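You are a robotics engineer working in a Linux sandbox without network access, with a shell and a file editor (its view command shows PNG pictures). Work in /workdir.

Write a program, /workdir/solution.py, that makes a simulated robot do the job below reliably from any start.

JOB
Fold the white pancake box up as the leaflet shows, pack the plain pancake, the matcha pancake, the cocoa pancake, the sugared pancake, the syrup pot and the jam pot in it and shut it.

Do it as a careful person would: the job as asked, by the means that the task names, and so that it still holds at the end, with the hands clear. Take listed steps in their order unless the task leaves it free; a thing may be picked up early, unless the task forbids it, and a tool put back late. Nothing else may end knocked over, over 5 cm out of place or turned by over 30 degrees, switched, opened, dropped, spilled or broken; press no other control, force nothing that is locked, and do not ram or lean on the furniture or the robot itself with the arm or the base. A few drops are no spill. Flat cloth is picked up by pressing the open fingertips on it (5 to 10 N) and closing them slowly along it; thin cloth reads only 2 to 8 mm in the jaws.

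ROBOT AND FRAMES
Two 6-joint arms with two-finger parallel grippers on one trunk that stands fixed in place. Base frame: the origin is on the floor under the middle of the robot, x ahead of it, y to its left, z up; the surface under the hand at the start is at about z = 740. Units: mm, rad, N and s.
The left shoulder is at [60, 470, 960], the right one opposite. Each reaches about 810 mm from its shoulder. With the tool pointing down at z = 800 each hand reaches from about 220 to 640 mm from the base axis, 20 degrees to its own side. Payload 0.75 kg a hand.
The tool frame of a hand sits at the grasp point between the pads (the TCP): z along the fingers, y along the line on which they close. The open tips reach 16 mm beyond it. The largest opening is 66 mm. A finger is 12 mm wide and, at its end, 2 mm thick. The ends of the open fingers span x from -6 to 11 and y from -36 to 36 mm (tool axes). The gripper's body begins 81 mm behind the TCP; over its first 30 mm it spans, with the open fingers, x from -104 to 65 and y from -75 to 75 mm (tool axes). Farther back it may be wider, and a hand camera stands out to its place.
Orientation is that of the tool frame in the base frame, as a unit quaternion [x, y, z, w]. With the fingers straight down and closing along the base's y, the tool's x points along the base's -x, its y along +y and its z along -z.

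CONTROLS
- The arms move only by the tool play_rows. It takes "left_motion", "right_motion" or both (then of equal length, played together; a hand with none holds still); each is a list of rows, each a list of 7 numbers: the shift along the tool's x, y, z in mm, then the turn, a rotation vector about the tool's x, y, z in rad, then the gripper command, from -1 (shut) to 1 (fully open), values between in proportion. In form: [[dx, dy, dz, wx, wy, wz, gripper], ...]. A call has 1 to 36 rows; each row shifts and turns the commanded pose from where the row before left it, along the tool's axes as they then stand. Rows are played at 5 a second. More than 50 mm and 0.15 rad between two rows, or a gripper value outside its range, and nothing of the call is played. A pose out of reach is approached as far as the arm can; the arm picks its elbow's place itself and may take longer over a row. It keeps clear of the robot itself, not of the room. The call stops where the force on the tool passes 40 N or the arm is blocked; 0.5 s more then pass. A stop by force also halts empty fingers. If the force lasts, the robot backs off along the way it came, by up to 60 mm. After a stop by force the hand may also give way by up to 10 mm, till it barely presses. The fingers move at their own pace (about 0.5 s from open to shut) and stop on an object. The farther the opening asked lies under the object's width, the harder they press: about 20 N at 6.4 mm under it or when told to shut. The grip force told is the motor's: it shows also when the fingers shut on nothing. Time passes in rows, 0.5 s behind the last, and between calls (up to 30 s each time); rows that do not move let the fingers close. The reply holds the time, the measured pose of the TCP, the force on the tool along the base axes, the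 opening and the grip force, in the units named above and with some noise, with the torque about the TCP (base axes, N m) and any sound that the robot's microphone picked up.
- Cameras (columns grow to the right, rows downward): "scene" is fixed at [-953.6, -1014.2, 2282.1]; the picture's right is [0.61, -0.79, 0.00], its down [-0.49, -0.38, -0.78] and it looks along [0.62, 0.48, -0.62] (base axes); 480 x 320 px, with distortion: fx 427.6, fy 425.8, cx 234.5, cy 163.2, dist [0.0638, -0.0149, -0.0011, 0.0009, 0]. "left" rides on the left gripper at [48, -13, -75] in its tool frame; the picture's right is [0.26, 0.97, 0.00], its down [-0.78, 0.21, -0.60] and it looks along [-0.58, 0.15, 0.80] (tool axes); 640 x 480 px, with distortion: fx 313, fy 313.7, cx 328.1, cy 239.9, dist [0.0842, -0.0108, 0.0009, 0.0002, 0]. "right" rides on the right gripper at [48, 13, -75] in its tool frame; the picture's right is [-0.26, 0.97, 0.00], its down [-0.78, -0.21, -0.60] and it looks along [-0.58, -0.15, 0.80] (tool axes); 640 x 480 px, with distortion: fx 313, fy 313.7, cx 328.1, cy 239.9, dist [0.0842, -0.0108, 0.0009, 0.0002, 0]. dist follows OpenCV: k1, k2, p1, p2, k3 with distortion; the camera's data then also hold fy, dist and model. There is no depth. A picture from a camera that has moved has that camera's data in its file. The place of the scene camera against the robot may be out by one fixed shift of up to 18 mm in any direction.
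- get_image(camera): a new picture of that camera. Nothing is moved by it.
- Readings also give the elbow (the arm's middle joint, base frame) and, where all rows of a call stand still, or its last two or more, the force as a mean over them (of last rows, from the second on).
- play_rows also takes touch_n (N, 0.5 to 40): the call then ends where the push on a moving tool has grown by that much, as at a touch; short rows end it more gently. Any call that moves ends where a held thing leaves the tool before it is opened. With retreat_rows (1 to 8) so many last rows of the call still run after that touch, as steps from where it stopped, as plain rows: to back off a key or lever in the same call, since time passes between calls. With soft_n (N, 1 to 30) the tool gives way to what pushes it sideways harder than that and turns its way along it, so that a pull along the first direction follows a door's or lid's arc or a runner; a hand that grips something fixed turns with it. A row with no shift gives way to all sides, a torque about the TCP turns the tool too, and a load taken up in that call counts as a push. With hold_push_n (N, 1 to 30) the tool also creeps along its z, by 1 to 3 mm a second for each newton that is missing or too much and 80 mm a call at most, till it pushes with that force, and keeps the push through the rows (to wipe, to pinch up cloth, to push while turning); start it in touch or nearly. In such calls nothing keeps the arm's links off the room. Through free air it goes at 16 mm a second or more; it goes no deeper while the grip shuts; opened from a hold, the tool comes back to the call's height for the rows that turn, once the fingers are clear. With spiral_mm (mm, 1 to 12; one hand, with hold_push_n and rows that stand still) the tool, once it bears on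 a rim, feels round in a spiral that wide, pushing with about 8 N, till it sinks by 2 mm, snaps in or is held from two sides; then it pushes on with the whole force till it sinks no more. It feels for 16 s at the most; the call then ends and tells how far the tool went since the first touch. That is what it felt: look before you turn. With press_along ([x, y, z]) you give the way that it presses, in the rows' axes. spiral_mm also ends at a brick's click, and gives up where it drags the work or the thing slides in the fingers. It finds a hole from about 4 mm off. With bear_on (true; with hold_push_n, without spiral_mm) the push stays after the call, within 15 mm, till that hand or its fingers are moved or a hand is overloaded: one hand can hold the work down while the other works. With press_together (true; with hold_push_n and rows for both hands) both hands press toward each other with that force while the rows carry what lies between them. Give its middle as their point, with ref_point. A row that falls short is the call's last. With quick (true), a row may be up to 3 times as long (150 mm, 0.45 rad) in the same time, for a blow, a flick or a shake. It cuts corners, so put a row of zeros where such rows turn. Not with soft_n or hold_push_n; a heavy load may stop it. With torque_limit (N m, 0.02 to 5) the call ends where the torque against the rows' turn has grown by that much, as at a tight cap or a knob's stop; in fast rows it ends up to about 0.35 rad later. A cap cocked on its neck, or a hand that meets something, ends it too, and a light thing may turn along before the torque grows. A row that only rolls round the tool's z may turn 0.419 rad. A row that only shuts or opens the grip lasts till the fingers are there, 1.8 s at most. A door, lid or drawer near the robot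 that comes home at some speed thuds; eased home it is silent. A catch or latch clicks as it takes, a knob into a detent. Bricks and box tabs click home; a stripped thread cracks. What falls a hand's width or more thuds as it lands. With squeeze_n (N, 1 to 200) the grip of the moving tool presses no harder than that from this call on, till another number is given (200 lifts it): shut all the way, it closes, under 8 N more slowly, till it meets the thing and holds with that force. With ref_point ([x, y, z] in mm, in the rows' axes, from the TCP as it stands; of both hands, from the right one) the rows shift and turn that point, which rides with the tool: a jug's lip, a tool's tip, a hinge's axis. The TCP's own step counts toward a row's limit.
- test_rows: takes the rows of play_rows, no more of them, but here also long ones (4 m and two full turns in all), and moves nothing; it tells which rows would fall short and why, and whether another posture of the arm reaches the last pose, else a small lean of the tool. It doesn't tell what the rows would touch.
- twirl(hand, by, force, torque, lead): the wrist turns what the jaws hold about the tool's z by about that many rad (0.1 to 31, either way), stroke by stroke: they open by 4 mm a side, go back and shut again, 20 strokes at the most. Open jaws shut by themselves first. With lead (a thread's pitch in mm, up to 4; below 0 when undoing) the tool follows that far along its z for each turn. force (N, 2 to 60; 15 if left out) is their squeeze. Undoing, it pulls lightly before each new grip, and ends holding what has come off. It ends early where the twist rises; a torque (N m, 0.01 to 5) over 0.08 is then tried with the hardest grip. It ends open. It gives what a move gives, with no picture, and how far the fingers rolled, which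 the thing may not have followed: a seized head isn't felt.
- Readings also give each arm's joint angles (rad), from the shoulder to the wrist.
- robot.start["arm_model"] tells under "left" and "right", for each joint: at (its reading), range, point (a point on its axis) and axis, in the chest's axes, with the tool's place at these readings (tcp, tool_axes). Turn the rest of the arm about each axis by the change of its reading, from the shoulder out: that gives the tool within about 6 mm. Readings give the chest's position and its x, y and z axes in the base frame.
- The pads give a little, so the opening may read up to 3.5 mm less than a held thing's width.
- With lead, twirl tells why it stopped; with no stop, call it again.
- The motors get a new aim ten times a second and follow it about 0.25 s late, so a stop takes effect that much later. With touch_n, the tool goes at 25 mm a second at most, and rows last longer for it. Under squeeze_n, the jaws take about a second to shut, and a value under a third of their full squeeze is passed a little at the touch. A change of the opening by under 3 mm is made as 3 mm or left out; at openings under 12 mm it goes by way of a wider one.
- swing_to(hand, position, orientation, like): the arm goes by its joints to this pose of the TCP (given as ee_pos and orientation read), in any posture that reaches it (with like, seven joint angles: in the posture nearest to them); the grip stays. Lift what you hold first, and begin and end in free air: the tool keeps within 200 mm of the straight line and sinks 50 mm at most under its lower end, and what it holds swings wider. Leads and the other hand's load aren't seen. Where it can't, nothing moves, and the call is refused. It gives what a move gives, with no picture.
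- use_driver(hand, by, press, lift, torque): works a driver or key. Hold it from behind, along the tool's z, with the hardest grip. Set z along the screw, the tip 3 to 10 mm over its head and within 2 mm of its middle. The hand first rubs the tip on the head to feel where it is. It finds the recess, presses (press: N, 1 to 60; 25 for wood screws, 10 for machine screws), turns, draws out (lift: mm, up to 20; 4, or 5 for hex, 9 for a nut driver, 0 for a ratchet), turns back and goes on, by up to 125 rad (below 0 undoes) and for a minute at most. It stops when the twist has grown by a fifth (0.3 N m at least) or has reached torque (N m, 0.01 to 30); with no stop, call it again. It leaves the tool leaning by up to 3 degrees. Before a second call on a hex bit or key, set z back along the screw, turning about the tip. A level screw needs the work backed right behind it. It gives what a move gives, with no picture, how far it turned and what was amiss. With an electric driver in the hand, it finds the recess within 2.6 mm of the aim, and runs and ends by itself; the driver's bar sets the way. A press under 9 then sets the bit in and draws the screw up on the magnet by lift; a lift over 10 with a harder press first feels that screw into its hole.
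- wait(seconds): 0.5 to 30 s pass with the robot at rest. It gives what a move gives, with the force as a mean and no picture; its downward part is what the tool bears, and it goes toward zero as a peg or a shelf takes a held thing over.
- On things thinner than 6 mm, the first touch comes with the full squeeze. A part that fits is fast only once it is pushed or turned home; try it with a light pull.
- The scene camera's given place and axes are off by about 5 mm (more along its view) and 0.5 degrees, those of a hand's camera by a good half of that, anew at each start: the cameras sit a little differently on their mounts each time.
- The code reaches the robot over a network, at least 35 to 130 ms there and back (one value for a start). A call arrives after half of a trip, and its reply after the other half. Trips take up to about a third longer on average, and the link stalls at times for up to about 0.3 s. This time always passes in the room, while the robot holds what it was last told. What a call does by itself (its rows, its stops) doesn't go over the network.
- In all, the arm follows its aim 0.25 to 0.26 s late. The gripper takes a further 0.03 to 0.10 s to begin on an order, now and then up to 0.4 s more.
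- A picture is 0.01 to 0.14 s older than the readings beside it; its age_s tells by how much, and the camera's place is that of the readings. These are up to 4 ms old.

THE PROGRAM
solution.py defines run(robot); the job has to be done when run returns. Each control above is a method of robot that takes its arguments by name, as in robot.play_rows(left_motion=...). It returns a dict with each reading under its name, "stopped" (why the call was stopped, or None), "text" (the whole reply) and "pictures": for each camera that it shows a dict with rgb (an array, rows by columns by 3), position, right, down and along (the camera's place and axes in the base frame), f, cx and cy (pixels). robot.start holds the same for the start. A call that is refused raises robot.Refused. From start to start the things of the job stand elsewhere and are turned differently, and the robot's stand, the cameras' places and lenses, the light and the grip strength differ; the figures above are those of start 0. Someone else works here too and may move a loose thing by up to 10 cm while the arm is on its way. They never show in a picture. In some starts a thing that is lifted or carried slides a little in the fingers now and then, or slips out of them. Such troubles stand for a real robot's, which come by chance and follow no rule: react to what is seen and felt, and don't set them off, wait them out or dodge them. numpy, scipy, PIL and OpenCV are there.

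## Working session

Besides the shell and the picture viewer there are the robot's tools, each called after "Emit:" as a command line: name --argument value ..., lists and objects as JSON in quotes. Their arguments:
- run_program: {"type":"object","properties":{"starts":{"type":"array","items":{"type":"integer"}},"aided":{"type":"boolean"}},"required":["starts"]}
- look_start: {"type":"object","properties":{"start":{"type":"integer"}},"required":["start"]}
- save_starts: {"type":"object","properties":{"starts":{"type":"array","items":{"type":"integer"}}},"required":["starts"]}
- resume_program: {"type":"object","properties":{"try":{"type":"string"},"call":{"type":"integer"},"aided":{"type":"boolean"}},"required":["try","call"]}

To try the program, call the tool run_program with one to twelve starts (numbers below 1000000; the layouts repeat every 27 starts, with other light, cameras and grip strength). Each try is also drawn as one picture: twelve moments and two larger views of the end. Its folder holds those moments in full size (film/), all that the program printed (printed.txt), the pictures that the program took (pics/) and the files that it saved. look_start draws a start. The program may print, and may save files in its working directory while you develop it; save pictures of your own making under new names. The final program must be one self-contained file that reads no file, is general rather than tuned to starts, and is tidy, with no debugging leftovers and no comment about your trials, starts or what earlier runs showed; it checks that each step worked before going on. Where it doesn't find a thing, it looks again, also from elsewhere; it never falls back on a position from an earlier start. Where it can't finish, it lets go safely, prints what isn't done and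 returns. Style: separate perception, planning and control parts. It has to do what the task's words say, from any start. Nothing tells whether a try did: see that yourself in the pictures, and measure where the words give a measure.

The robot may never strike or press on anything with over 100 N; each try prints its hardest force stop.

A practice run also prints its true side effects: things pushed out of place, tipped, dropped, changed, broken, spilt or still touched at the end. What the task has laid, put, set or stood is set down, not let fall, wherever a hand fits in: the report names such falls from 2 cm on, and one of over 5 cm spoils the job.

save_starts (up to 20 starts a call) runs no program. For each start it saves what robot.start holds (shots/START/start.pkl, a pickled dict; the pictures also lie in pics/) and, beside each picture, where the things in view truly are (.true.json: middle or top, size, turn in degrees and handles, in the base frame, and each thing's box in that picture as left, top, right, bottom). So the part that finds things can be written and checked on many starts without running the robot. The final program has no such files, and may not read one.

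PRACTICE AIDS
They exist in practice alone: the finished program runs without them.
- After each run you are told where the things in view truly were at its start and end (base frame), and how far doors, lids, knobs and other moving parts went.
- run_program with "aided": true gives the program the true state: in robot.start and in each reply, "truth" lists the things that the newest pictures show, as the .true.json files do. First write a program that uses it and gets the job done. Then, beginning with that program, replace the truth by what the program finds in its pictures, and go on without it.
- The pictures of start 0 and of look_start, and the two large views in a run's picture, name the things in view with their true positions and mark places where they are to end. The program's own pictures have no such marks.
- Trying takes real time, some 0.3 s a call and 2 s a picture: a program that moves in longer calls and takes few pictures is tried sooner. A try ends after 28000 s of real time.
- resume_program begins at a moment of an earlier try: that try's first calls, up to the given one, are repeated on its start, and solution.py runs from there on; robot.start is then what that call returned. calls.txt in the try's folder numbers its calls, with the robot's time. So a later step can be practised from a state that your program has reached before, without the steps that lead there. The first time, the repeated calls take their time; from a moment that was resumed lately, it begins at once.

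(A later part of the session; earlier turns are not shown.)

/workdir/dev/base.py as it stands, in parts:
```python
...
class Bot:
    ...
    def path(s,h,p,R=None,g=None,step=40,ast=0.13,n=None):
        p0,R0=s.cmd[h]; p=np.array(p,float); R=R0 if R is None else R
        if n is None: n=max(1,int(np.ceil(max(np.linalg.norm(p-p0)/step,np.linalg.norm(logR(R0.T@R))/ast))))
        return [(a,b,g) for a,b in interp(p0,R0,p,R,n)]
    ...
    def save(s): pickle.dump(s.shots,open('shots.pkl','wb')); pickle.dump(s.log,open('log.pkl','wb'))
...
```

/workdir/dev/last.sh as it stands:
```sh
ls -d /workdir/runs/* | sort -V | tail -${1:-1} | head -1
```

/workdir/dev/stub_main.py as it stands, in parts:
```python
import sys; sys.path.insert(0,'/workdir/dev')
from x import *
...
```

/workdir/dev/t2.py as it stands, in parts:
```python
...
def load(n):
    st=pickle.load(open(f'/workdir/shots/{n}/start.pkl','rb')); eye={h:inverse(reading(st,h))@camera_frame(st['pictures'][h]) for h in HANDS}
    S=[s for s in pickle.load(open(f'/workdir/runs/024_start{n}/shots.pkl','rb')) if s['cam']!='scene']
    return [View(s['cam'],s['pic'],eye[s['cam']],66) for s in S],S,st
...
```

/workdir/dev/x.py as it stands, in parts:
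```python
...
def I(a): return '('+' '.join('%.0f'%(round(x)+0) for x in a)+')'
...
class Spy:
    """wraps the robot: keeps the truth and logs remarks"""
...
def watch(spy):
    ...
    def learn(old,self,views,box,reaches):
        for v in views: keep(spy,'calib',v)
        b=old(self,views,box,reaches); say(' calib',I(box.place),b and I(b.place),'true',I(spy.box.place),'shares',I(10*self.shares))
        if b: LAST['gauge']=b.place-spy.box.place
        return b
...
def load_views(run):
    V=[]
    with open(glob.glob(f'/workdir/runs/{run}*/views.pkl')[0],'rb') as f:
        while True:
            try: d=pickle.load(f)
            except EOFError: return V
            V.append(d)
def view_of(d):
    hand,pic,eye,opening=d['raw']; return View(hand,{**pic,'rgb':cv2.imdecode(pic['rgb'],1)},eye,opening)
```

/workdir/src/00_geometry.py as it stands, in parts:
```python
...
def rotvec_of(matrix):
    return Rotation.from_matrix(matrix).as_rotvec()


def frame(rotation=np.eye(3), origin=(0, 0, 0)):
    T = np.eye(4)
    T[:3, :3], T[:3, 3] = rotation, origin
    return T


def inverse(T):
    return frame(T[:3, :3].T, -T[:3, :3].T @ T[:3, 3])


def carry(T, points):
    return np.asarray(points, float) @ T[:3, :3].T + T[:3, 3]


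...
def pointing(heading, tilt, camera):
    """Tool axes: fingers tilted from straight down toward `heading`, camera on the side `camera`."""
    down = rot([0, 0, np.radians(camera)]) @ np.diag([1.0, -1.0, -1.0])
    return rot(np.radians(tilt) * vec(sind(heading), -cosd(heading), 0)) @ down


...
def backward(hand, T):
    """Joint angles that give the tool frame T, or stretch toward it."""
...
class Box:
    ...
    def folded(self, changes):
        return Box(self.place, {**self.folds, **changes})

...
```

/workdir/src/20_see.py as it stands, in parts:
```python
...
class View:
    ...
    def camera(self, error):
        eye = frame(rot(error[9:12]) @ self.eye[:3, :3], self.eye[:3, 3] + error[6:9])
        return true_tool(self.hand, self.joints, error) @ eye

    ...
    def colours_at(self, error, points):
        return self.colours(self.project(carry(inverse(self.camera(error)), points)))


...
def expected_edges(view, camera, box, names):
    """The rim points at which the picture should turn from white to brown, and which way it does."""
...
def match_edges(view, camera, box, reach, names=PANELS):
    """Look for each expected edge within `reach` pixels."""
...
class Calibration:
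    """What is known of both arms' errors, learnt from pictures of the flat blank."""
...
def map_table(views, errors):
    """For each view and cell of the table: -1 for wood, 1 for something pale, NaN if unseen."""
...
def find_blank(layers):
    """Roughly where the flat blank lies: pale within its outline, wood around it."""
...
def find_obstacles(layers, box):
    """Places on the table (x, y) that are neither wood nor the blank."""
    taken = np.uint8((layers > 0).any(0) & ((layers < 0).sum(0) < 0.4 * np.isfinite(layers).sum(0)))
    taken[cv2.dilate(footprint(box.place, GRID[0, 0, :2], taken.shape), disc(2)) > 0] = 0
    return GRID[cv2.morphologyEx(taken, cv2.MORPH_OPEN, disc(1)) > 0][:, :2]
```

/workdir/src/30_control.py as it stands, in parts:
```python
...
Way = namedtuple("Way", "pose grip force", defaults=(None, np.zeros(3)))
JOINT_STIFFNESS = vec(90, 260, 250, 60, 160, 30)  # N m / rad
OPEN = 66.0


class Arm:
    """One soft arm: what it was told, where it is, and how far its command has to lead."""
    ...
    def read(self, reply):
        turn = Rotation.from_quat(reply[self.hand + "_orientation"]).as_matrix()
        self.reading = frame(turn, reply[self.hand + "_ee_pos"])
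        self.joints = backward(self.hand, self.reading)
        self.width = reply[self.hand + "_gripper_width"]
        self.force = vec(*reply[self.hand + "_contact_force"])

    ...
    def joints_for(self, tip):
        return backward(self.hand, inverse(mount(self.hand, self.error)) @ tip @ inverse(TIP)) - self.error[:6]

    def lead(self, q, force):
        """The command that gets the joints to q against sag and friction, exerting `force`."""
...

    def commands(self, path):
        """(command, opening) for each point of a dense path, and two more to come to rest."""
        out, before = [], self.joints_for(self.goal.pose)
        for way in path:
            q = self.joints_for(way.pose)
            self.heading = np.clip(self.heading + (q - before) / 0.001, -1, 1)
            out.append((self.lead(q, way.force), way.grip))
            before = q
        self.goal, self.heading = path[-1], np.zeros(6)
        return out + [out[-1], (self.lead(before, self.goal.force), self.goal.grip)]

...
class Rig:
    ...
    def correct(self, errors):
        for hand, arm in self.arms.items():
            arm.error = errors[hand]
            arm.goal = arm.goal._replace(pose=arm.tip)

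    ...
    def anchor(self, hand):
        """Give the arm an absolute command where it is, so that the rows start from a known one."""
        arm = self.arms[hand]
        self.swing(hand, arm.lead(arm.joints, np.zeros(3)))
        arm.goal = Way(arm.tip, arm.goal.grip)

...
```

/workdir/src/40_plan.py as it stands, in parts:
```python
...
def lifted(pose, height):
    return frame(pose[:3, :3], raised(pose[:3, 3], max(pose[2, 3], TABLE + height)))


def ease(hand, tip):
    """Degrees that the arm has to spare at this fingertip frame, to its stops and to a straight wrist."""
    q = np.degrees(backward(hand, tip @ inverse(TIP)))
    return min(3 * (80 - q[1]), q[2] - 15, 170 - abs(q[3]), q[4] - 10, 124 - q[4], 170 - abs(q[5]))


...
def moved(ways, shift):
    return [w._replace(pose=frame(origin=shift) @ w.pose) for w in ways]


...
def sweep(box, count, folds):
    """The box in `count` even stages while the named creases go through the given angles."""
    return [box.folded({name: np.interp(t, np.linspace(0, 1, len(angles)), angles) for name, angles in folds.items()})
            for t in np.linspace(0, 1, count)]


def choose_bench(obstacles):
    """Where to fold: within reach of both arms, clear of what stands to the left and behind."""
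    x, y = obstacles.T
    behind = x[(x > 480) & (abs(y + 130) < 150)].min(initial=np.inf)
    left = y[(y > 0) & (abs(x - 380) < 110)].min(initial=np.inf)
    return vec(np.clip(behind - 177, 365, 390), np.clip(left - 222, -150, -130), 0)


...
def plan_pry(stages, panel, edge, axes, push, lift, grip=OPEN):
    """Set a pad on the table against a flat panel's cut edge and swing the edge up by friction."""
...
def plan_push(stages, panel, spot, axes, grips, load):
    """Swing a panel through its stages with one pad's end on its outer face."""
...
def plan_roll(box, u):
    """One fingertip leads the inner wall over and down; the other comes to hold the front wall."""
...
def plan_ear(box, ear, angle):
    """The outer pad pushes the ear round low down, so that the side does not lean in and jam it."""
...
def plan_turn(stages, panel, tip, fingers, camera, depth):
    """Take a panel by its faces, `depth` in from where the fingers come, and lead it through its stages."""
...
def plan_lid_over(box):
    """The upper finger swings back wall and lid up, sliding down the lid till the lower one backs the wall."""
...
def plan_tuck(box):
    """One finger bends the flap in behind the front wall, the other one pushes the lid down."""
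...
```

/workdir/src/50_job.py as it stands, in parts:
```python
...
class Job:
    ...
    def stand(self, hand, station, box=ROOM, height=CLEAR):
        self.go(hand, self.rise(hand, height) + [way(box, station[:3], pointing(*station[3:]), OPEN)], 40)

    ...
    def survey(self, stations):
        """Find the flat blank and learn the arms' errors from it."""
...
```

```bash
cd /workdir; grep -h "press\|drag" runs/052_start14/verb.txt | head -8;  grep -h "drag" runs/052_start8/verb.txt | head -2; grep -h "drag" runs/052_start26/verb.txt | sed -n '1,2p;5,6p'; tail -3 runs/052_start0/verb.txt | head -2; cd dev; cat > t6.py <<'E'
from x import *
from PIL import Image
def deg(e): e=e.copy(); e[:6]*=57.3; e[9:12]*=57.3; e[15:]*=57.3; return e
def overlay(v,cam,b,reach=3):
    im=v.raw[1]['rgb'].copy()
    for p in expected_edges(v,cam,b,PANELS)[3]: cv2.circle(im,tuple(p.round().astype(int)),2,(255,0,0),-1)
    for p in match_edges(v,cam,b,reach).targets: cv2.circle(im,tuple(p.round().astype(int)),2,(0,255,0),-1)
    return im
def sheet(ims,cols=2,w=640):
    ims=[cv2.resize(i,(w,w*3//4),interpolation=cv2.INTER_AREA) for i in ims]; ims+=[0*ims[0]]*(-len(ims)%cols)
    Image.fromarray(np.vstack([np.hstack(ims[i:i+cols]) for i in range(0,len(ims),cols)])).save('/tmp/a.png')
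if __name__=='__main__':
    V=[view_of(d) for d in load_views('052_start8')[:20]]; c=Calibration()
    b=c.learn(V[:8],Box((465,-175,9)),(60,45,30,20,12,8,5,3,3)); [print(deg(e)) for e in c.errors.values()]
    b=Box((397,-149,4))
    sheet([overlay(V[k],V[k].camera(c.errors[V[k].hand]),b,6) for k in (8,11,14,15)],2,560)
E
python3 t6.py
```

```text
64 press:52 l (8 112 17) e(0 1 -1) F(0 2 1) w0 (434 -145 33) 
66 press:53 l (7 113 5) e(0 -2 0) F(0 -7 6) w0 (435 -146 33) 
70 press:52 r (12 -167 16) e(0 1 0) F(-1 0 1) w0 (435 -145 33) 
72 press:53 r (12 -167 4) e(0 0 0) F(0 1 7) w0 (435 -145 33) 
78 drag:111 l (10 116 5) e(4 2 0) F(0 3 4) w0 (414 -141 17) 
78 drag:111 r (-71 -152 4) e(-1 1 0) F(0 2 3) w0 (414 -141 17) 
80 drag:112 l (11 116 95) e(0 -1 -1) F(2 -4 1) w0 (413 -141 17) 
80 drag:112 r (-71 -152 95) e(0 0 -1) F(2 1 -1) w0 (413 -141 17) 
78 drag:111 l (-58 117 5) e(-6 0 0) F(-3 1 5) w0 (394 -154 3) 
78 drag:111 r (-13 -166 4) e(-1 0 0) F(0 1 2) w0 (394 -154 3) 
78 drag:111 l (-96 91 6) e(-3 0 0) F(0 0 4) w0 (407 -128 -11) 
78 drag:111 r (75 -161 4) e(-1 1 0) F(-4 -1 7) w0 (407 -128 -11) 
182 drag:111 l (-23 54 7) e(-3 -1 0) F(-2 1 7) w0 (405 -132 -8) 
182 drag:111 r (9 -168 4) e(0 -1 0) F(0 -2 8) w0 (405 -132 -8) 
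   ! 279 right hand out of reach: row 29 (row 29: the arm would meet the robot's body; short by 4.0 mm and 0.0 rad)
279 pry:65 r (-130 -12 21) e(0 0 0) F(0 -1 -1) w66 (390 -136 2) 
[ 1.1 -0.3 -0.4 -1.2  2.5 -2.6 -0.1  1.  -2.  -0.2 -0.3 -0.1  0.4  0.8 -0.6 -0.2  0.5  0.1]
[ 0.9 -0.3 -0.2 -0.3 -2.  -0.7 -1.  -0.1  4.3  0.   0.2 -0.  -0.4 -0.9 -1.  -0.1  0.3  0.1]
```

View /tmp/a.png

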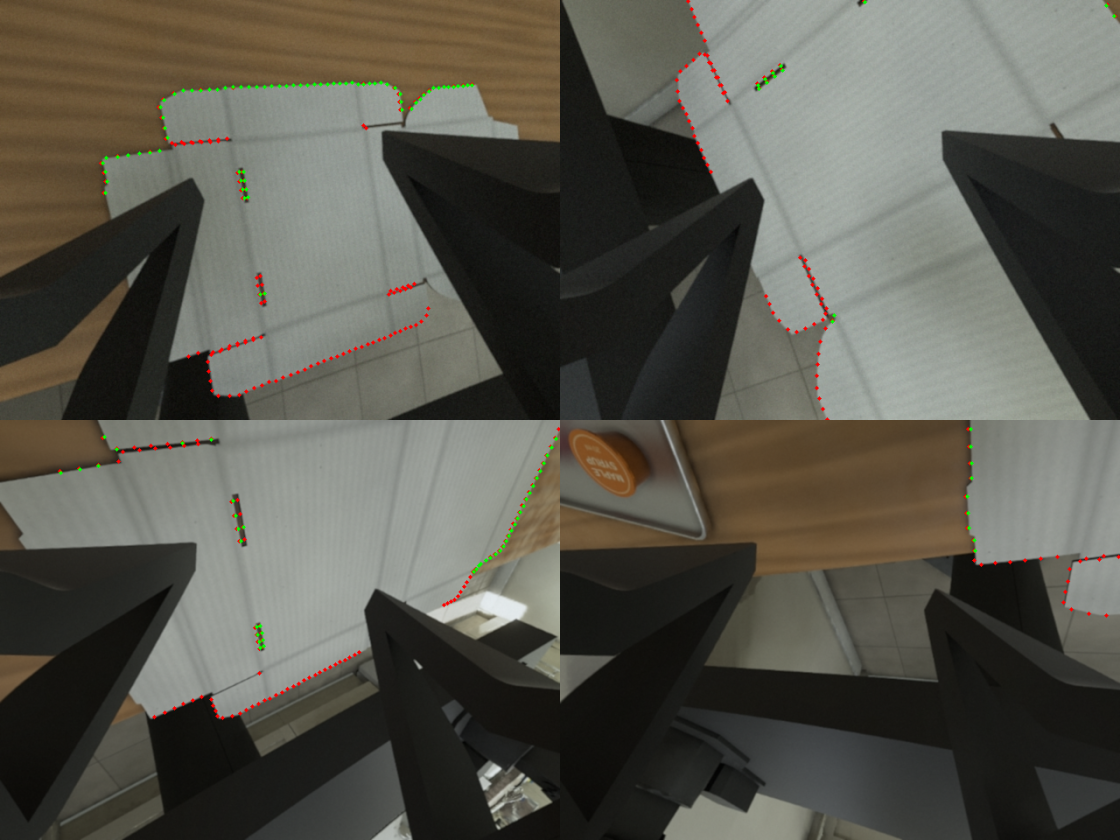

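```bash
cd /workdir; cat > solution.py <<'E'
import sys; sys.path.insert(0,'/workdir/dev')
from x import *
def run(robot):
    sys.stdout=open('log.txt','w',buffering=1); rig=Rig(robot); j=Job(robot); rig=j.rig
    for h in HANDS: rig.anchor(h)
    for h in HANDS: j.stand(h,PARK[h])
    print([np.degrees(x['range']).round() for x in robot.start['arm_model']['left']['joints']] if 'joints' in robot.start['arm_model']['left'] else robot.start['arm_model']['left'].keys())
    def test(h,T):
        s=inverse(rig.arms[h].command)@lifted(T,100)@inverse(TIP); s2=TIP@inverse(lifted(T,100))@T@inverse(TIP)
        return robot.test_rows(**{h+'_motion':[[*map(float,a[:3,3]),*map(float,rotvec_of(a[:3,:3])),1] for a in (s,s2)]})['text']
    ok=test('right',frame(pointing(0,8,96),(300,-150,745))); print(ok[:300])
    def edge(h,axes,y,z,lo,hi,along=0):
        why=''
        for _ in range(7):
            m=(lo+hi)/2; t=test(h,frame(axes,(m,y,TABLE+z) if along==0 else (y,m,TABLE+z)))
            if 'short by' in t: lo=m; why=t[t.find('(row'):][:70]
            else: hi=m
        T=frame(axes,(hi,y,TABLE+z) if along==0 else (y,hi,TABLE+z)); return '%.0f'%hi,I(np.degrees(backward(h,T@inverse(TIP)))),why
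    for t in (8,4,0):
        for y in (-150,-100): print('side',t,y,*edge('right',rot([np.radians(10),0,0])@pointing(0,t,96),y,0,180,308))
    for a in ((90,30,-90),(60,30,-90),(0,0,180),(0,22,180),(0,0,-90)): print('R',a,*edge('right',pointing(*a),-250,10,150,406))
    for a in ((-90,40,90),(0,22,180)): print('L',a,*edge('left',pointing(*a),0,10,150,406))
    for x in (340,380,420): print('pinch',x,*edge('left',pointing(0,22,180),x,8,-150,-22,1))
    for x in (380,420): print('hold',x,*edge('left',pointing(-85,35,95),x,-15,-220,-28,1))
E
```

```text
(no output)
```

Emit:
run_program --starts '[4]' --aided true

```text
start 4: the program crashed; ended at 4 s after 3 calls; force stops 0; side effects: none; picture: runs/053_start4/film.png
truly, at the start (base frame, mm): white pancake box middle [425.0, -184.0, 741.0], turned -177.0 degrees; plain pancake middle [547.0, 158.0, 756.0], turned -90.0 degrees; white pancake box inside top [426.0, -185.0, 743.0], turned -177.0 degrees; matcha pancake middle [546.0, 244.0, 756.0], turned -10.0 degrees; cocoa pancake middle [457.0, 158.0, 756.0], turned 70.0 degrees; sugared pancake middle [456.0, 244.0, 756.0], turned 150.0 degrees; syrup pot middle [367.0, 158.0, 756.0], turned 90.0 degrees; jam pot middle [366.0, 244.0, 756.0], turned 90.0 degrees; white pancake box right front ear middle [291.0, -84.0, 741.0], turned to -0.0 degrees (shut 90.0, open 0.0); white pancake box front wall middle [419.0, -76.0, 741.0], turned to -0.0 degrees (shut 90.0, open 0.0); white pancake box wall top middle [417.0, -46.0, 741.0], turned to -0.0 degrees (shut 90.0, open 0.0); white pancake box inner wall middle [416.0, -17.0, 741.0], turned to -0.0 degrees (shut 90.0, open 0.0); white pancake box right side middle [298.0, -191.0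, 741.0], turned to 0.0 degrees (shut 90.0, open 0.0); white pancake box left front ear middle [547.0, -69.0, 741.0], turned to -0.0 degrees (shut 90.0, open 0.0); white pancake box right back ear middle [304.0, -299.0, 741.0], turned to 0.0 degrees (shut 90.0, open 0.0); white pancake box left side middle [553.0, -176.0, 741.0], turned to 0.0 degrees (shut 90.0, open 0.0)
truly, at the end (base frame, mm): white pancake box middle [425.0, -184.0, 741.0], turned -177.0 degrees; plain pancake middle [547.0, 158.0, 756.0], turned -90.0 degrees; white pancake box inside top [426.0, -185.0, 743.0], turned -177.0 degrees; matcha pancake middle [546.0, 244.0, 756.0], turned -10.0 degrees; cocoa pancake middle [457.0, 158.0, 756.0], turned 70.0 degrees; sugared pancake middle [456.0, 244.0, 756.0], turned 150.0 degrees; syrup pot middle [367.0, 158.0, 756.0], turned 90.0 degrees; jam pot middle [366.0, 244.0, 756.0], turned 90.0 degrees; white pancake box right front ear middle [291.0, -84.0, 741.0], turned to -0.0 degrees (shut 90.0, open 0.0); white pancake box front wall middle [419.0, -76.0, 741.0], turned to -0.0 degrees (shut 90.0, open 0.0); white pancake box wall top middle [417.0, -46.0, 741.0], turned to -0.0 degrees (shut 90.0, open 0.0); white pancake box inner wall middle [416.0, -17.0, 741.0], turned to -0.0 degrees (shut 90.0, open 0.0); white pancake box right side middle [298.0, -191.0, 741.0], turned to 0.0 degrees (shut 90.0, open 0.0); white pancake box left front ear middle [547.0, -69.0, 741.0], turned to -0.0 degrees (shut 90.0, open 0.0); white pancake box left side middle [553.0, -176.0, 741.0], turned to 0.0 degrees (shut 90.0, open 0.0); white pancake box right back ear middle [304.0, -299.0, 741.0], turned to 0.0 degrees (shut 90.0, open 0.0)
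truly, parts that move: white pancake box right front ear turns from 90 (shut) to 0 (open) degrees: -0 at the start, -0 to -0 on the way, -0 at the end; white pancake box front wall turns from 90 (shut) to 0 (open) degrees: -0 at the start, -0 to -0 on the way, -0 at the end; white pancake box wall top turns from 90 (shut) to 0 (open) degrees: -0 at the start, -0 to -0 on the way, -0 at the end; white pancake box inner wall turns from 90 (shut) to 0 (open) degrees: -0 at the start, -0 to -0 on the way, -0 at the end; white pancake box right side turns from 90 (shut) to 0 (open) degrees: 0 at the start, 0 to 0 on the way, 0 at the end; white pancake box left front ear turns from 90 (shut) to 0 (open) degrees: -0 at the start, -0 to -0 on the way, -0 at the end; white pancake box right back ear turns from 90 (shut) to 0 (open) degrees: 0 at the start, 0 to 0 on the way, 0 at the end; white pancake box left side turns from 90 (shut) to 0 (open) degrees: 0 at the start, 0 to 0 on the way, 0 at the end
Traceback (most recent call last):
  File "solution.py", line 6, in run
    for h in HANDS: j.stand(h,PARK[h])
                    ~~~~~~~^^^^^^^^^^^
  File "/workdir/src/50_job.py", line 36, in stand
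    self.go(hand, self.rise(hand, height) + [way(box, station[:3], pointing(*station[3:]), OPEN)], 40)
    ~~~~~~~^^^^^^^^^^^^^^^^^^^^^^^^^^^^^^^^^^^^^^^^^^^^^^^^^^^^^^^^^^^^^^^^^^^^^^^^^^^^^^^^^^^^^^^^^^^
  File "/workdir/src/50_job.py", line 24, in go
    self.rig.move(step=step, **{hand: ways}, **options)
    ~~~~~~~~~~~~~^^^^^^^^^^^^^^^^^^^^^^^^^^^^^^^^^^^^^^
  File "/workdir/dev/x.py", line 38, in <lambda>
    old=getattr(cls,new.__name__); setattr(cls,new.__name__,lambda self,*a,**k:new(old,self,*a,**k))
                                                                               ~~~^^^^^^^^^^^^^^^^^
  File "/workdir/dev/x.py", line 51, in move
    a=rig.arms[h]; B=inverse(rig.robot.box.pose); g=carry(B,a.goal.pose[:3,3])
                             ^^^^^^^^^^^^^^^^^^
AttributeError: 'function' object has no attribute 'pose'
```

```bash
cd /workdir; dev/lg 1; tail -3 $(sh dev/last.sh)/printed.txt
```

```text
== 053_start4

    a=rig.arms[h]; B=inverse(rig.robot.box.pose); g=carry(B,a.goal.pose[:3,3])
                             ^^^^^^^^^^^^^^^^^^
AttributeError: 'function' object has no attribute 'pose'
```

```bash
cd /workdir; sed -i 's/rig=Rig(robot); j=Job(robot)/j=Job(Spy(robot))/' solution.py
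```

```text
(no output)
```

Emit:
run_program --starts '[24]' --aided true

```text
start 24: the program ran to its end; ended at 20 s after 131 calls; force stops 0; side effects: none; picture: runs/054_start24/film.png
truly, at the start (base frame, mm): white pancake box middle [396.0, -61.0, 741.0], turned 176.0 degrees; plain pancake middle [347.0, 215.0, 756.0], turned -158.0 degrees; white pancake box inside top [396.0, -63.0, 743.0], turned 176.0 degrees; matcha pancake middle [426.0, 247.0, 756.0], turned -78.0 degrees; cocoa pancake middle [313.0, 299.0, 756.0], turned 2.0 degrees; sugared pancake middle [393.0, 331.0, 756.0], turned 82.0 degrees; syrup pot middle [279.0, 382.0, 756.0], turned 22.0 degrees; jam pot middle [359.0, 414.0, 756.0], turned 22.0 degrees; white pancake box right front ear middle [275.0, 54.0, 741.0], turned to -0.0 degrees (shut 90.0, open 0.0); white pancake box right side middle [268.0, -53.0, 741.0], turned to 0.0 degrees (shut 90.0, open 0.0); white pancake box front wall middle [403.0, 47.0, 741.0], turned to -0.0 degrees (shut 90.0, open 0.0); white pancake box wall top middle [405.0, 77.0, 741.0], turned to -0.0 degrees (shut 90.0, open 0.0); white pancake box inner wall middle [407.0, 106.0, 741.0], turned to -0.0 degrees (shut 90.0, open 0.0); white pancake box right back ear middle [261.0, -160.0, 741.0], turned to 0.0 degrees (shut 90.0, open 0.0); white pancake box back wall middle [389.0, -169.0, 741.0], turned to -0.0 degrees (shut 90.0, open 0.0); white pancake box left front ear middle [530.0, 38.0, 741.0], turned to -0.0 degrees (shut 90.0, open 0.0)
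truly, at the end (base frame, mm): white pancake box middle [396.0, -61.0, 741.0], turned 176.0 degrees; plain pancake middle [347.0, 215.0, 756.0], turned -158.0 degrees; matcha pancake middle [426.0, 247.0, 756.0], turned -78.0 degrees; cocoa pancake middle [313.0, 299.0, 756.0], turned 2.0 degrees; sugared pancake middle [393.0, 331.0, 756.0], turned 82.0 degrees; syrup pot middle [279.0, 382.0, 756.0], turned 22.0 degrees; jam pot middle [359.0, 414.0, 756.0], turned 22.0 degrees; white pancake box lid flap middle [376.0, -370.0, 741.0], turned to 0.0 degrees (shut 90.0, open 0.0); steel tray middle [352.0, 317.0, 746.0], turned 22.0 degrees; white pancake box lid middle [382.0, -272.0, 741.0], turned to 0.0 degrees (shut 90.0, open 0.0); white pancake box right lid wing middle [265.0, -268.0, 741.0], turned to 0.0 degrees (shut 90.0, open 0.0); white pancake box left lid wing middle [499.0, -283.0, 741.0], turned to 0.0 degrees (shut 90.0, open 0.0); white pancake box back wall middle [389.0, -169.0, 741.0], turned to -0.0 degrees (shut 90.0, open 0.0); white pancake box right back ear middle [261.0, -160.0, 741.0], turned to 0.0 degrees (shut 90.0, open 0.0); white pancake box inner wall middle [407.0, 106.0, 741.0], turned to -0.0 degrees (shut 90.0, open 0.0); white pancake box left back ear middle [517.0, -177.0, 741.0], turned to 0.0 degrees (shut 90.0, open 0.0)
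truly, parts that move: white pancake box right front ear turns from 90 (shut) to 0 (open) degrees: -0 at the start, -0 to -0 on the way, -0 at the end; white pancake box right side turns from 90 (shut) to 0 (open) degrees: 0 at the start, 0 to 0 on the way, 0 at the end; white pancake box front wall turns from 90 (shut) to 0 (open) degrees: -0 at the start, -0 to -0 on the way, -0 at the end; white pancake box wall top turns from 90 (shut) to 0 (open) degrees: -0 at the start, -0 to -0 on the way, -0 at the end; white pancake box inner wall turns from 90 (shut) to 0 (open) degrees: -0 at the start, -0 to -0 on the way, -0 at the end; white pancake box right back ear turns from 90 (shut) to 0 (open) degrees: 0 at the start, 0 to 0 on the way, 0 at the end; white pancake box back wall turns from 90 (shut) to 0 (open) degrees: -0 at the start, -0 to -0 on the way, -0 at the end; white pancake box left front ear turns from 90 (shut) to 0 (open) degrees: -0 at the start, -0 to -0 on the way, -0 at the end
```

```bash
cd /workdir; dev/lg 1; tail -3 $(sh dev/last.sh)/printed.txt
```

```text
== 054_start24
dict_keys(['at', 'range', 'point', 'axis', 'slides', 'tcp', 'tool_axes'])
every row is in reach
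side 8 -150 269 (57 36 114 -5 18 146) (row 2: the arm would meet the robot's body; short by 7.0 mm and 0.0 r
side 8 -100 269 (61 40 103 -6 24 151) (row 2: the arm would meet the robot's body; short by 7.0 mm and 0.0 r
side 4 -150 263 (56 36 112 6 21 135) (row 2: the arm would meet the robot's body; short by 6.0 mm and 0.0 r
side 4 -100 263 (60 41 102 3 26 142) (row 2: the arm would meet the robot's body; short by 4.0 mm and 0.0 r
side 0 -150 256 (55 36 111 14 25 127) (row 2: the arm would meet the robot's body; short by 4.0 mm and 0.0 r
side 0 -100 256 (59 41 102 11 29 134) (row 2: the arm would meet the robot's body; short by 4.0 mm and 0.0 r
R (90, 30, -90) 254 (31 29 136 93 26 -148) (row 2: the arm would meet the robot's body; short by 10.0 mm and 0.0
R (60, 30, -90) 320 (32 30 132 125 17 179) (row 2: joint 6 at its end (1 is at the shoulder); short by 5.0 mm and
R (0, 0, 180) 204 (56 26 128 0 26 56) (row 2: the arm would meet the robot's body; short by 19.0 mm and 0.0
R (0, 22, 180) 274 (58 28 129 -62 21 117) (row 2: the arm would meet the robot's body; short by 8.0 mm and 0.0 r
R (0, 0, -90) 238 (51 28 124 0 28 -39) (row 2: the arm would meet the robot's body; short by 26.0 mm and 0.0
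L (-90, 40, 90) 254 (-60 47 100 -99 19 123) (row 2: the arm would meet the robot's body; short by 18.0 mm and 0.0
L (0, 22, 180) 272 (-74 55 72 28 50 -92) (row 2: the arm would meet the robot's body; short by 18.0 mm and 0.0
pinch 340 -94 (-70 83 17 22 74 -75) (row 2: joint 2 at its end (1 is at the shoulder); short by 12.0 mm an
pinch 380 -78 (-66 83 17 21 72 -71) (row 2: joint 2 at its end (1 is at the shoulder); short by 12.0 mm an
pinch 420 -58 (-62 82 18 21 71 -67) (row 2: joint 2 at its end (1 is at the shoulder); short by 12.0 mm an
hold 380 -150 (-58 82 27 -23 41 40) (row 2: joint 2 at its end (1 is at the shoulder); short by 9.0 mm and
hold 420 -121 (-53 82 27 -26 43 47) (row 2: joint 2 at its end (1 is at the shoulder); short by 5.0 mm and
```

```bash
cd /workdir; cat > solution.py <<'E'
import sys; sys.path.insert(0,'/workdir/dev')
from x import *
def run(robot):
    sys.stdout=open('log.txt','w',buffering=1); j=Job(Spy(robot)); rig=j.rig; watch(rig.robot)
    for h in HANDS: rig.anchor(h)
    j.stand('left',PARK['left']); j.survey(SURVEY); rig.correct({h:np.zeros(18) for h in HANDS})
    print(np.degrees(robot.start['arm_model']['left']['range']).round().tolist())
    def test(h,T,g):
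        s=inverse(rig.arms[h].command)@lifted(T,100)@inverse(TIP); s2=TIP@inverse(lifted(T,100))@T@inverse(TIP)
        return robot.test_rows(**{h+'_motion':[[*map(float,a[:3,3]),*map(float,rotvec_of(a[:3,:3])),g] for a in (s,s2)]})['text']
    def edge(axes,z,g=1,lo=130,hi=386):
        why=''
        for _ in range(8):
            m=(lo+hi)/2; t=test('right',frame(axes,(m,-100,TABLE+z)),g)
            if 'short by' in t: lo=m; why=t
            else: hi=m
        return hi if 'body' in why else -hi
    for cam in (96,-96):
      for t in (8,4): print(cam,t,[(l,edge(rot([np.radians(l),0,0])@pointing(0,t,cam),0)) for l in (-20,-10,0,10,20)])
    A=rot([np.radians(10),0,0])@pointing(0,8,96); print('shut',edge(A,0,-1),[(z,edge(A,z)) for z in (15,30,45,60)])
    rng=np.random.default_rng(0); D=[]
    while len(D)<50:
        a=(rng.uniform(-180,180),rng.uniform(0,42),rng.uniform(-180,180)); z=rng.choice([0,10,25,50])
        if min(ease('right',frame(pointing(*a),(x,-100,TABLE+z+dz))) for x in (200,320) for dz in (0,90))>8: D.append((a,z,edge(pointing(*a),z)))
    pickle.dump(D,open('/workdir/dev/keepout.pkl','wb'))
E
```

```text
(no output)
```

Emit:
run_program --starts '[16]' --aided true

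```text
start 16: the program ran to its end; ended at 139 s after 621 calls; force stops 0; side effects: none; picture: runs/055_start16/film.png
truly, at the start (base frame, mm): white pancake box middle [341.0, -123.0, 741.0], turned 167.0 degrees; plain pancake middle [402.0, 417.0, 756.0], turned 18.0 degrees; white pancake box inside top [341.0, -125.0, 743.0], turned 167.0 degrees; matcha pancake middle [320.0, 391.0, 756.0], turned 98.0 degrees; cocoa pancake middle [429.0, 331.0, 756.0], turned 178.0 degrees; sugared pancake middle [347.0, 305.0, 756.0], turned -102.0 degrees; syrup pot middle [457.0, 245.0, 756.0], turned -162.0 degrees; jam pot middle [375.0, 219.0, 756.0], turned -162.0 degrees; white pancake box right front ear middle [240.0, 10.0, 741.0], turned to -0.0 degrees (shut 90.0, open 0.0); white pancake box wall top middle [372.0, 11.0, 741.0], turned to -0.0 degrees (shut 90.0, open 0.0); white pancake box front wall middle [365.0, -18.0, 741.0], turned to -0.0 degrees (shut 90.0, open 0.0); white pancake box inner wall middle [378.0, 40.0, 741.0], turned to -0.0 degrees (shut 90.0, open 0.0); white pancake box right side middle [216.0, -95.0, 741.0], turned to 0.0 degrees (shut 90.0, open 0.0); steel tray middle [389.0, 316.0, 746.0], turned -162.0 degrees; white pancake box left front ear middle [490.0, -47.0, 741.0], turned to -0.0 degrees (shut 90.0, open 0.0); white pancake box right back ear middle [192.0, -199.0, 741.0], turned to 0.0 degrees (shut 90.0, open 0.0)
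truly, at the end (base frame, mm): white pancake box middle [341.0, -123.0, 741.0], turned 167.0 degrees; plain pancake middle [402.0, 417.0, 756.0], turned 18.0 degrees; white pancake box inside top [341.0, -125.0, 743.0], turned 167.0 degrees; matcha pancake middle [320.0, 391.0, 756.0], turned 98.0 degrees; cocoa pancake middle [429.0, 331.0, 756.0], turned 178.0 degrees; sugared pancake middle [347.0, 305.0, 756.0], turned -102.0 degrees; syrup pot middle [457.0, 245.0, 756.0], turned -162.0 degrees; jam pot middle [375.0, 219.0, 756.0], turned -162.0 degrees; white pancake box lid flap middle [272.0, -425.0, 741.0], turned to 0.0 degrees (shut 90.0, open 0.0); steel tray middle [389.0, 316.0, 746.0], turned -162.0 degrees; white pancake box lid middle [294.0, -329.0, 741.0], turned to 0.0 degrees (shut 90.0, open 0.0); white pancake box left lid wing middle [407.0, -359.0, 741.0], turned to 0.0 degrees (shut 90.0, open 0.0); white pancake box back wall middle [317.0, -229.0, 741.0], turned to -0.0 degrees (shut 90.0, open 0.0); white pancake box right lid wing middle [178.0, -306.0, 741.0], turned to 0.0 degrees (shut 90.0, open 0.0); white pancake box left back ear middle [442.0, -257.0, 741.0], turned to 0.0 degrees (shut 90.0, open 0.0); white pancake box left side middle [466.0, -152.0, 741.0], turned to 0.0 degrees (shut 90.0, open 0.0)
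truly, parts that move: white pancake box right front ear turns from 90 (shut) to 0 (open) degrees: -0 at the start, -0 to -0 on the way, -0 at the end; white pancake box wall top turns from 90 (shut) to 0 (open) degrees: -0 at the start, -0 to -0 on the way, -0 at the end; white pancake box front wall turns from 90 (shut) to 0 (open) degrees: -0 at the start, -0 to -0 on the way, -0 at the end; white pancake box inner wall turns from 90 (shut) to 0 (open) degrees: -0 at the start, -0 to -0 on the way, -0 at the end; white pancake box right side turns from 90 (shut) to 0 (open) degrees: 0 at the start, 0 to 0 on the way, 0 at the end; white pancake box left front ear turns from 90 (shut) to 0 (open) degrees: -0 at the start, -0 to -0 on the way, -0 at the end; white pancake box right back ear turns from 90 (shut) to 0 (open) degrees: 0 at the start, 0 to 0 on the way, 0 at the end; white pancake box back wall turns from 90 (shut) to 0 (open) degrees: -0 at the start, -0 to -0 on the way, -0 at the end
```

```bash
cd /workdir; dev/lg 1; tail -3 $(sh dev/last.sh)/printed.txt; cd dev; cat > t7.py <<'E'
from t6 import *
ims=[]
for run in sys.argv[1:]:
    D=load_views(run); V=[view_of(d) for d in D[:8]]; c=Calibration(); b=c.learn(V,find_blank(map_table(V,c.errors)),(60,45,30,20,12,8,5,3,3))
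    rgb=np.nan_to_num(np.nanmedian([v.colours_at(c.errors[v.hand],GRID) for v in V],0)); O=find_obstacles(map_table(V,c.errors),b); print(run,b.place,choose_bench(O))
    im=cv2.resize(np.uint8(rgb),None,fx=2.5,fy=2.5)
    for x,y in O: cv2.circle(im,(int((y+700)/2),int((x-100)/2)),0,(255,0,255),-1)
    for x in range(200,800,100): im[(x-100)//2,::4]=(255,255,0)
    ims.append(im[::-1,::-1])
Image.fromarray(np.vstack([np.hstack(ims[i:i+2]) for i in range(0,len(ims),2)])).save('/tmp/a.png')
E
python3 -W ignore t7.py 052_start0 052_start8 052_start26 055_start16
```

```text
== 055_start16
 calib (350 -125 -12) (339 -123 -13) true (341 -123 -13) shares (9 8 9 8 9 9 9 10)
[[-175.0, 175.0], [-104.0, 70.0], [0.0, 0.0], [2.0, 178.0], [-175.0, 175.0], [-105.0, 126.0], [-175.0, 175.0]]
96 8 [(-20, 269.0), (-10, 269.0), (0, 268.0), (10, 268.0), (20, 269.0)]
96 4 [(-20, 262.0), (-10, 262.0), (0, 262.0), (10, 262.0), (20, 262.0)]
-96 8 [(-20, 267.0), (-10, 267.0), (0, 267.0), (10, 268.0), (20, 268.0)]
-96 4 [(-20, 260.0), (-10, 260.0), (0, 259.0), (10, 260.0), (20, 261.0)]
shut 268.0 [(15, 264.0), (30, 249.0), (45, 244.0), (60, 235.0)]

052_start0 [355.6 -33.4  17.8] [ 390. -130.    0.]
052_start8 [ 462.4 -160.2   10.7] [ 390. -150.    0.]
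052_start26 [ 426.7 -190.9  -37.7] [ 390. -130.    0.]
055_start16 [ 338.8 -123.   -13.4] [ 390. -130.    0.]
```

View /tmp/a.png

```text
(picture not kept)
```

```bash
cd /workdir/dev; cat > t8.py <<'E'
from x import *
from scipy.optimize import least_squares
D=[(pointing(*a),z,x) for a,z,x in pickle.load(open('keepout.pkl','rb')) if x>0]
D+=[(rot([np.radians(10),0,0])@pointing(0,8,96),z,x) for z,x in ((0,268),(15,264),(30,249),(45,244),(60,235))]+[(pointing(0,4,96),0,262),(pointing(90,30,-90),10,254),(pointing(0,22,180),10,273),(pointing(-90,40,90),10,254),(pointing(0,0,180),10,204),(pointing(0,0,-90),10,238)]
def pts(p): return np.array([(p[0],0,p[1]),(p[2],p[3],p[4]),(p[2],-p[3],p[4]),(p[5],0,p[6]),(0,0,p[7])])
def model(p,A,z):
    P=pts(p)@A.T+(0,0,z); return (p[8:13][[0,1,1,2,3]]-P[:,0]-p[12]*np.maximum(P[:,2]-p[13],0)).max()
best=None; rng=np.random.default_rng(0)
for k in range(30):
    p0=vec(48,-91,0,60,-110,-85,-115,-216,200,195,200,230,1,100); f=lambda p:np.r_[[model(p,A,z)-x for A,z,x in D],(p-p0)*0.05]
    r=least_squares(f,p0+rng.normal(0,10,14)*(p0!=1),loss='soft_l1',f_scale=3)
    if best is None or r.cost<best.cost: best=r
print(len(D),best.x,np.sort(best.fun[:len(D)]).round(),best.fun[len(D)-11:len(D)].round())
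E
python3 t8.py
```

```text
59 [  54.8  -99.5   -3.2   34.8  -52.5  -69.  -133.2 -208.5  184.4  214.4  223.7  250.9    1.1   92.8] [-23. -13. -12. -12. -10. -10.  -8.  -6.  -6.  -5.  -5.  -5.  -4.  -4.  -4.  -4.  -4.  -3.  -3.  -3.  -3.  -2.  -2.  -2.  -1.  -1.  -1.  -0.  -0.  -0.  -0.   0.   0.   1.   1.   1.   2.   3.   3.
   3.   4.   4.   4.   5.   5.   6.   6.   6.   7.   7.   8.   8.   8.   8.  11.  11.  12.  12.  16.] [-12.  -8.   7.  12.   7. -10.  -5.  -1.  -5.  16.  11.]
```

```bash
cd /workdir; python3 - <<'E'
p='src/30_control.py'; s=open(p).read()
s=s.replace('''    def commands(self, path):''','''    def ease(self, way):
        """What the arm has to spare there: degrees to its stops and to a straight wrist, mm to the trunk."""
        command = self.lead(self.joints_for(way.pose), way.force)
        q = np.degrees(backward(self.hand, command))
        x, _, z = carry(command, KNUCKLES).T
        return min(3 * (82 - q[1]), q[2] - 10, 170 - abs(q[3]), 2 * (q[4] - 7), 2 * (126 - q[4]), 173 - abs(q[5]),
                   *(x - TRUNK_FRONT + np.maximum(z - TRUNK_TOP, 0) / 2))

    def commands(self, path):''').replace('''OPEN = 66.0
''','''OPEN = 66.0
KNUCKLES = [(0, 75, -81), (0, -75, -81), (65, 0, -81), (-104, 0, -95)]  # the gripper's widest points
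TRUNK_FRONT, TRUNK_TOP = 182.0, TABLE + 95
''')
open(p,'w').write(s)
E
cd dev; cat > t9.py <<'E'
from x import *
st=pickle.load(open('/workdir/shots/5/start.pkl','rb')); A={h:Arm(h,st) for h in HANDS}; b=ROOM
def side(s):
    name=SIDES[s>0]; axes=rot([np.radians(10),0,0])@pointing(90+90*s,8,90-6*s); r,l,t,sw=plan_pry(sweep(b,9,{name:(0,45)}),name,(s*154.6,-20),axes,11,3.5)
    return r+[l]+plan_push(sweep(b,4,{name:(5,155)}),name,(s*145,-20),axes,28,4)
hl=lambda v:[way(b,(0,v,5),pointing(-85,35,95),0,-25*UP)]
ear=lambda n:(lambda w:[Way(lifted(w[0].pose,95))]+w[::2]+w[-1:])(plan_ear(b,n,155))
r,t=plan_roll(b,-30); O=b.folded({'back':40,'lid':18})
def wing(s): n=WINGS[s<0]; o,p=plan_turn(sweep(O,6,{n:(0,155)}),n,(s*119,-244),90+s*25,s,60); return [Way(T) for T in [o[0],o[3]]+p]
o,p=plan_turn(sweep(O,6,{'flap':(-20,108)}),'flap',(0,-303),60,1,60)
P={'nside':('right',side(-1)),'fside':('right',side(1)),'hold35':('left',hl(35)),'bears':('right',ear('far back ear')+ear('near back ear')),'ffe':('left',ear('far front ear')+plan_push(sweep(b,2,{'far side':(50,82)}),'far side',(144,60),pointing(-70,45,110),0,1)),'nfe':('left',ear('near front ear')+plan_push(sweep(b,2,{'near side':(50,82)}),'near side',(-144,60),pointing(-95,35,90),0,1)),
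 'roll':('left',(r+t)[::2]+[way(b,(-30,66,z),SQUARE,0,-5*UP) for z in (8,70)]+[way(b,(-30,77,8),SQUARE,0,-20*UP)]),'Rhold':('right',[way(b,(15,-45,5),pointing(90,35,-90),0,-25*UP)]),
 'back':('right',plan_push(sweep(b,7,{"back":(5,45,88,88),"lid":(0,10,12,40)}),"flap",(0,-312),pointing(90,45,180),0,0)+plan_lid_over(b)[::2]),'fw':('right',wing(1)),'nw':('right',wing(-1)),'flap':('right',[Way(T) for T in [o[0],o[3]]+p]),'tuck':('left',sum(plan_tuck(b),[])[::2]+[way(b,(-30,78,58),pointing(-90,50,180))])}
def table(names,xs,ys):
    print('     ',' | '.join(n.ljust(4*len(ys)-1) for n in names),ys)
    for x in xs: print(x,' ',' | '.join(' '.join('%3.0f'%min(A[P[n][0]].ease(w) for w in moved(P[n][1],(x,y,0))) for y in ys) for n in names))
if __name__=='__main__':
  table(list(P)[:8],(430,415,400,385,370),(-170,-150,-130,-110,-90)); table(list(P)[8:],(410,390,370,350,330),(-60,-30,0,30))
E
python3 t9.py
```

```text
      nside               | fside               | hold35              | bears               | ffe                 | nfe                 | roll                | Rhold               (-170, -150, -130, -110, -90)
430    20  24  28  31  29 |  16   8 -10 -22 -22 | -33  -1  15  27  37 |  32  35  37  36  34 | -30 -28  -6  14  26 |  22  22  23  24  26 | -32 -24   8  24  34 |  55  58  61  61  60
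415    17  17  17  17  17 |  26  20  12  -2 -22 | -11   8  22  33  43 |  29  31  34  34  32 | -28 -13  12  25  33 |  19  19  20  22  24 | -32 -24  16  28  37 |  53  56  58  57  56
400     2   2   2   2   2 |  33  28  22  15   3 |   0  16  29  39  48 |  25  27  30  32  30 | -26   8  23  32  33 |  16  17  18  20  23 | -32  -2  21  32  40 |  50  53  56  54  53
385   -13 -13 -13 -13 -13 |  39  35  30  24  16 |   9  23  34  44  45 |  21  24  26  29  28 |   2  20  30  31  29 |  13  14  16  18  21 | -24   8  24  35  43 |  48  51  53  52  50
370   -28 -28 -28 -28 -28 |  45  41  37  31  25 |  16  29  40  44  41 |  17  18  18  18  19 |  15  28  30  27  25 |  10  10   9   9   9 | -24  15  28  37  40 |  45  48  51  49  48
      back            | fw              | nw              | flap            | tuck            (-60, -30, 0, 30)
410    68  62  56  48 | -10 -10 -10 -10 |  -7 -13  -7  -2 |  20  17  17  19 | -10  22  35  45
390    65  62  58  53 |  16  11   2 -10 | -15 -15 -15 -15 |  18  16  16  18 |  10  28  40  50
370    63  59  55  52 |  29  26  21  14 | -35 -35 -35 -35 |  17  15  16  18 |  19  34  45  51
350    60  56  52  49 |  28  29  31  27 | -56 -56 -55 -55 |  16  15  16  19 |  25  38  49  47
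330    58  54  50  46 |  25  26  29  32 | -76 -76 -76 -75 |  16  16  18  20 |  30  42  50  44
```

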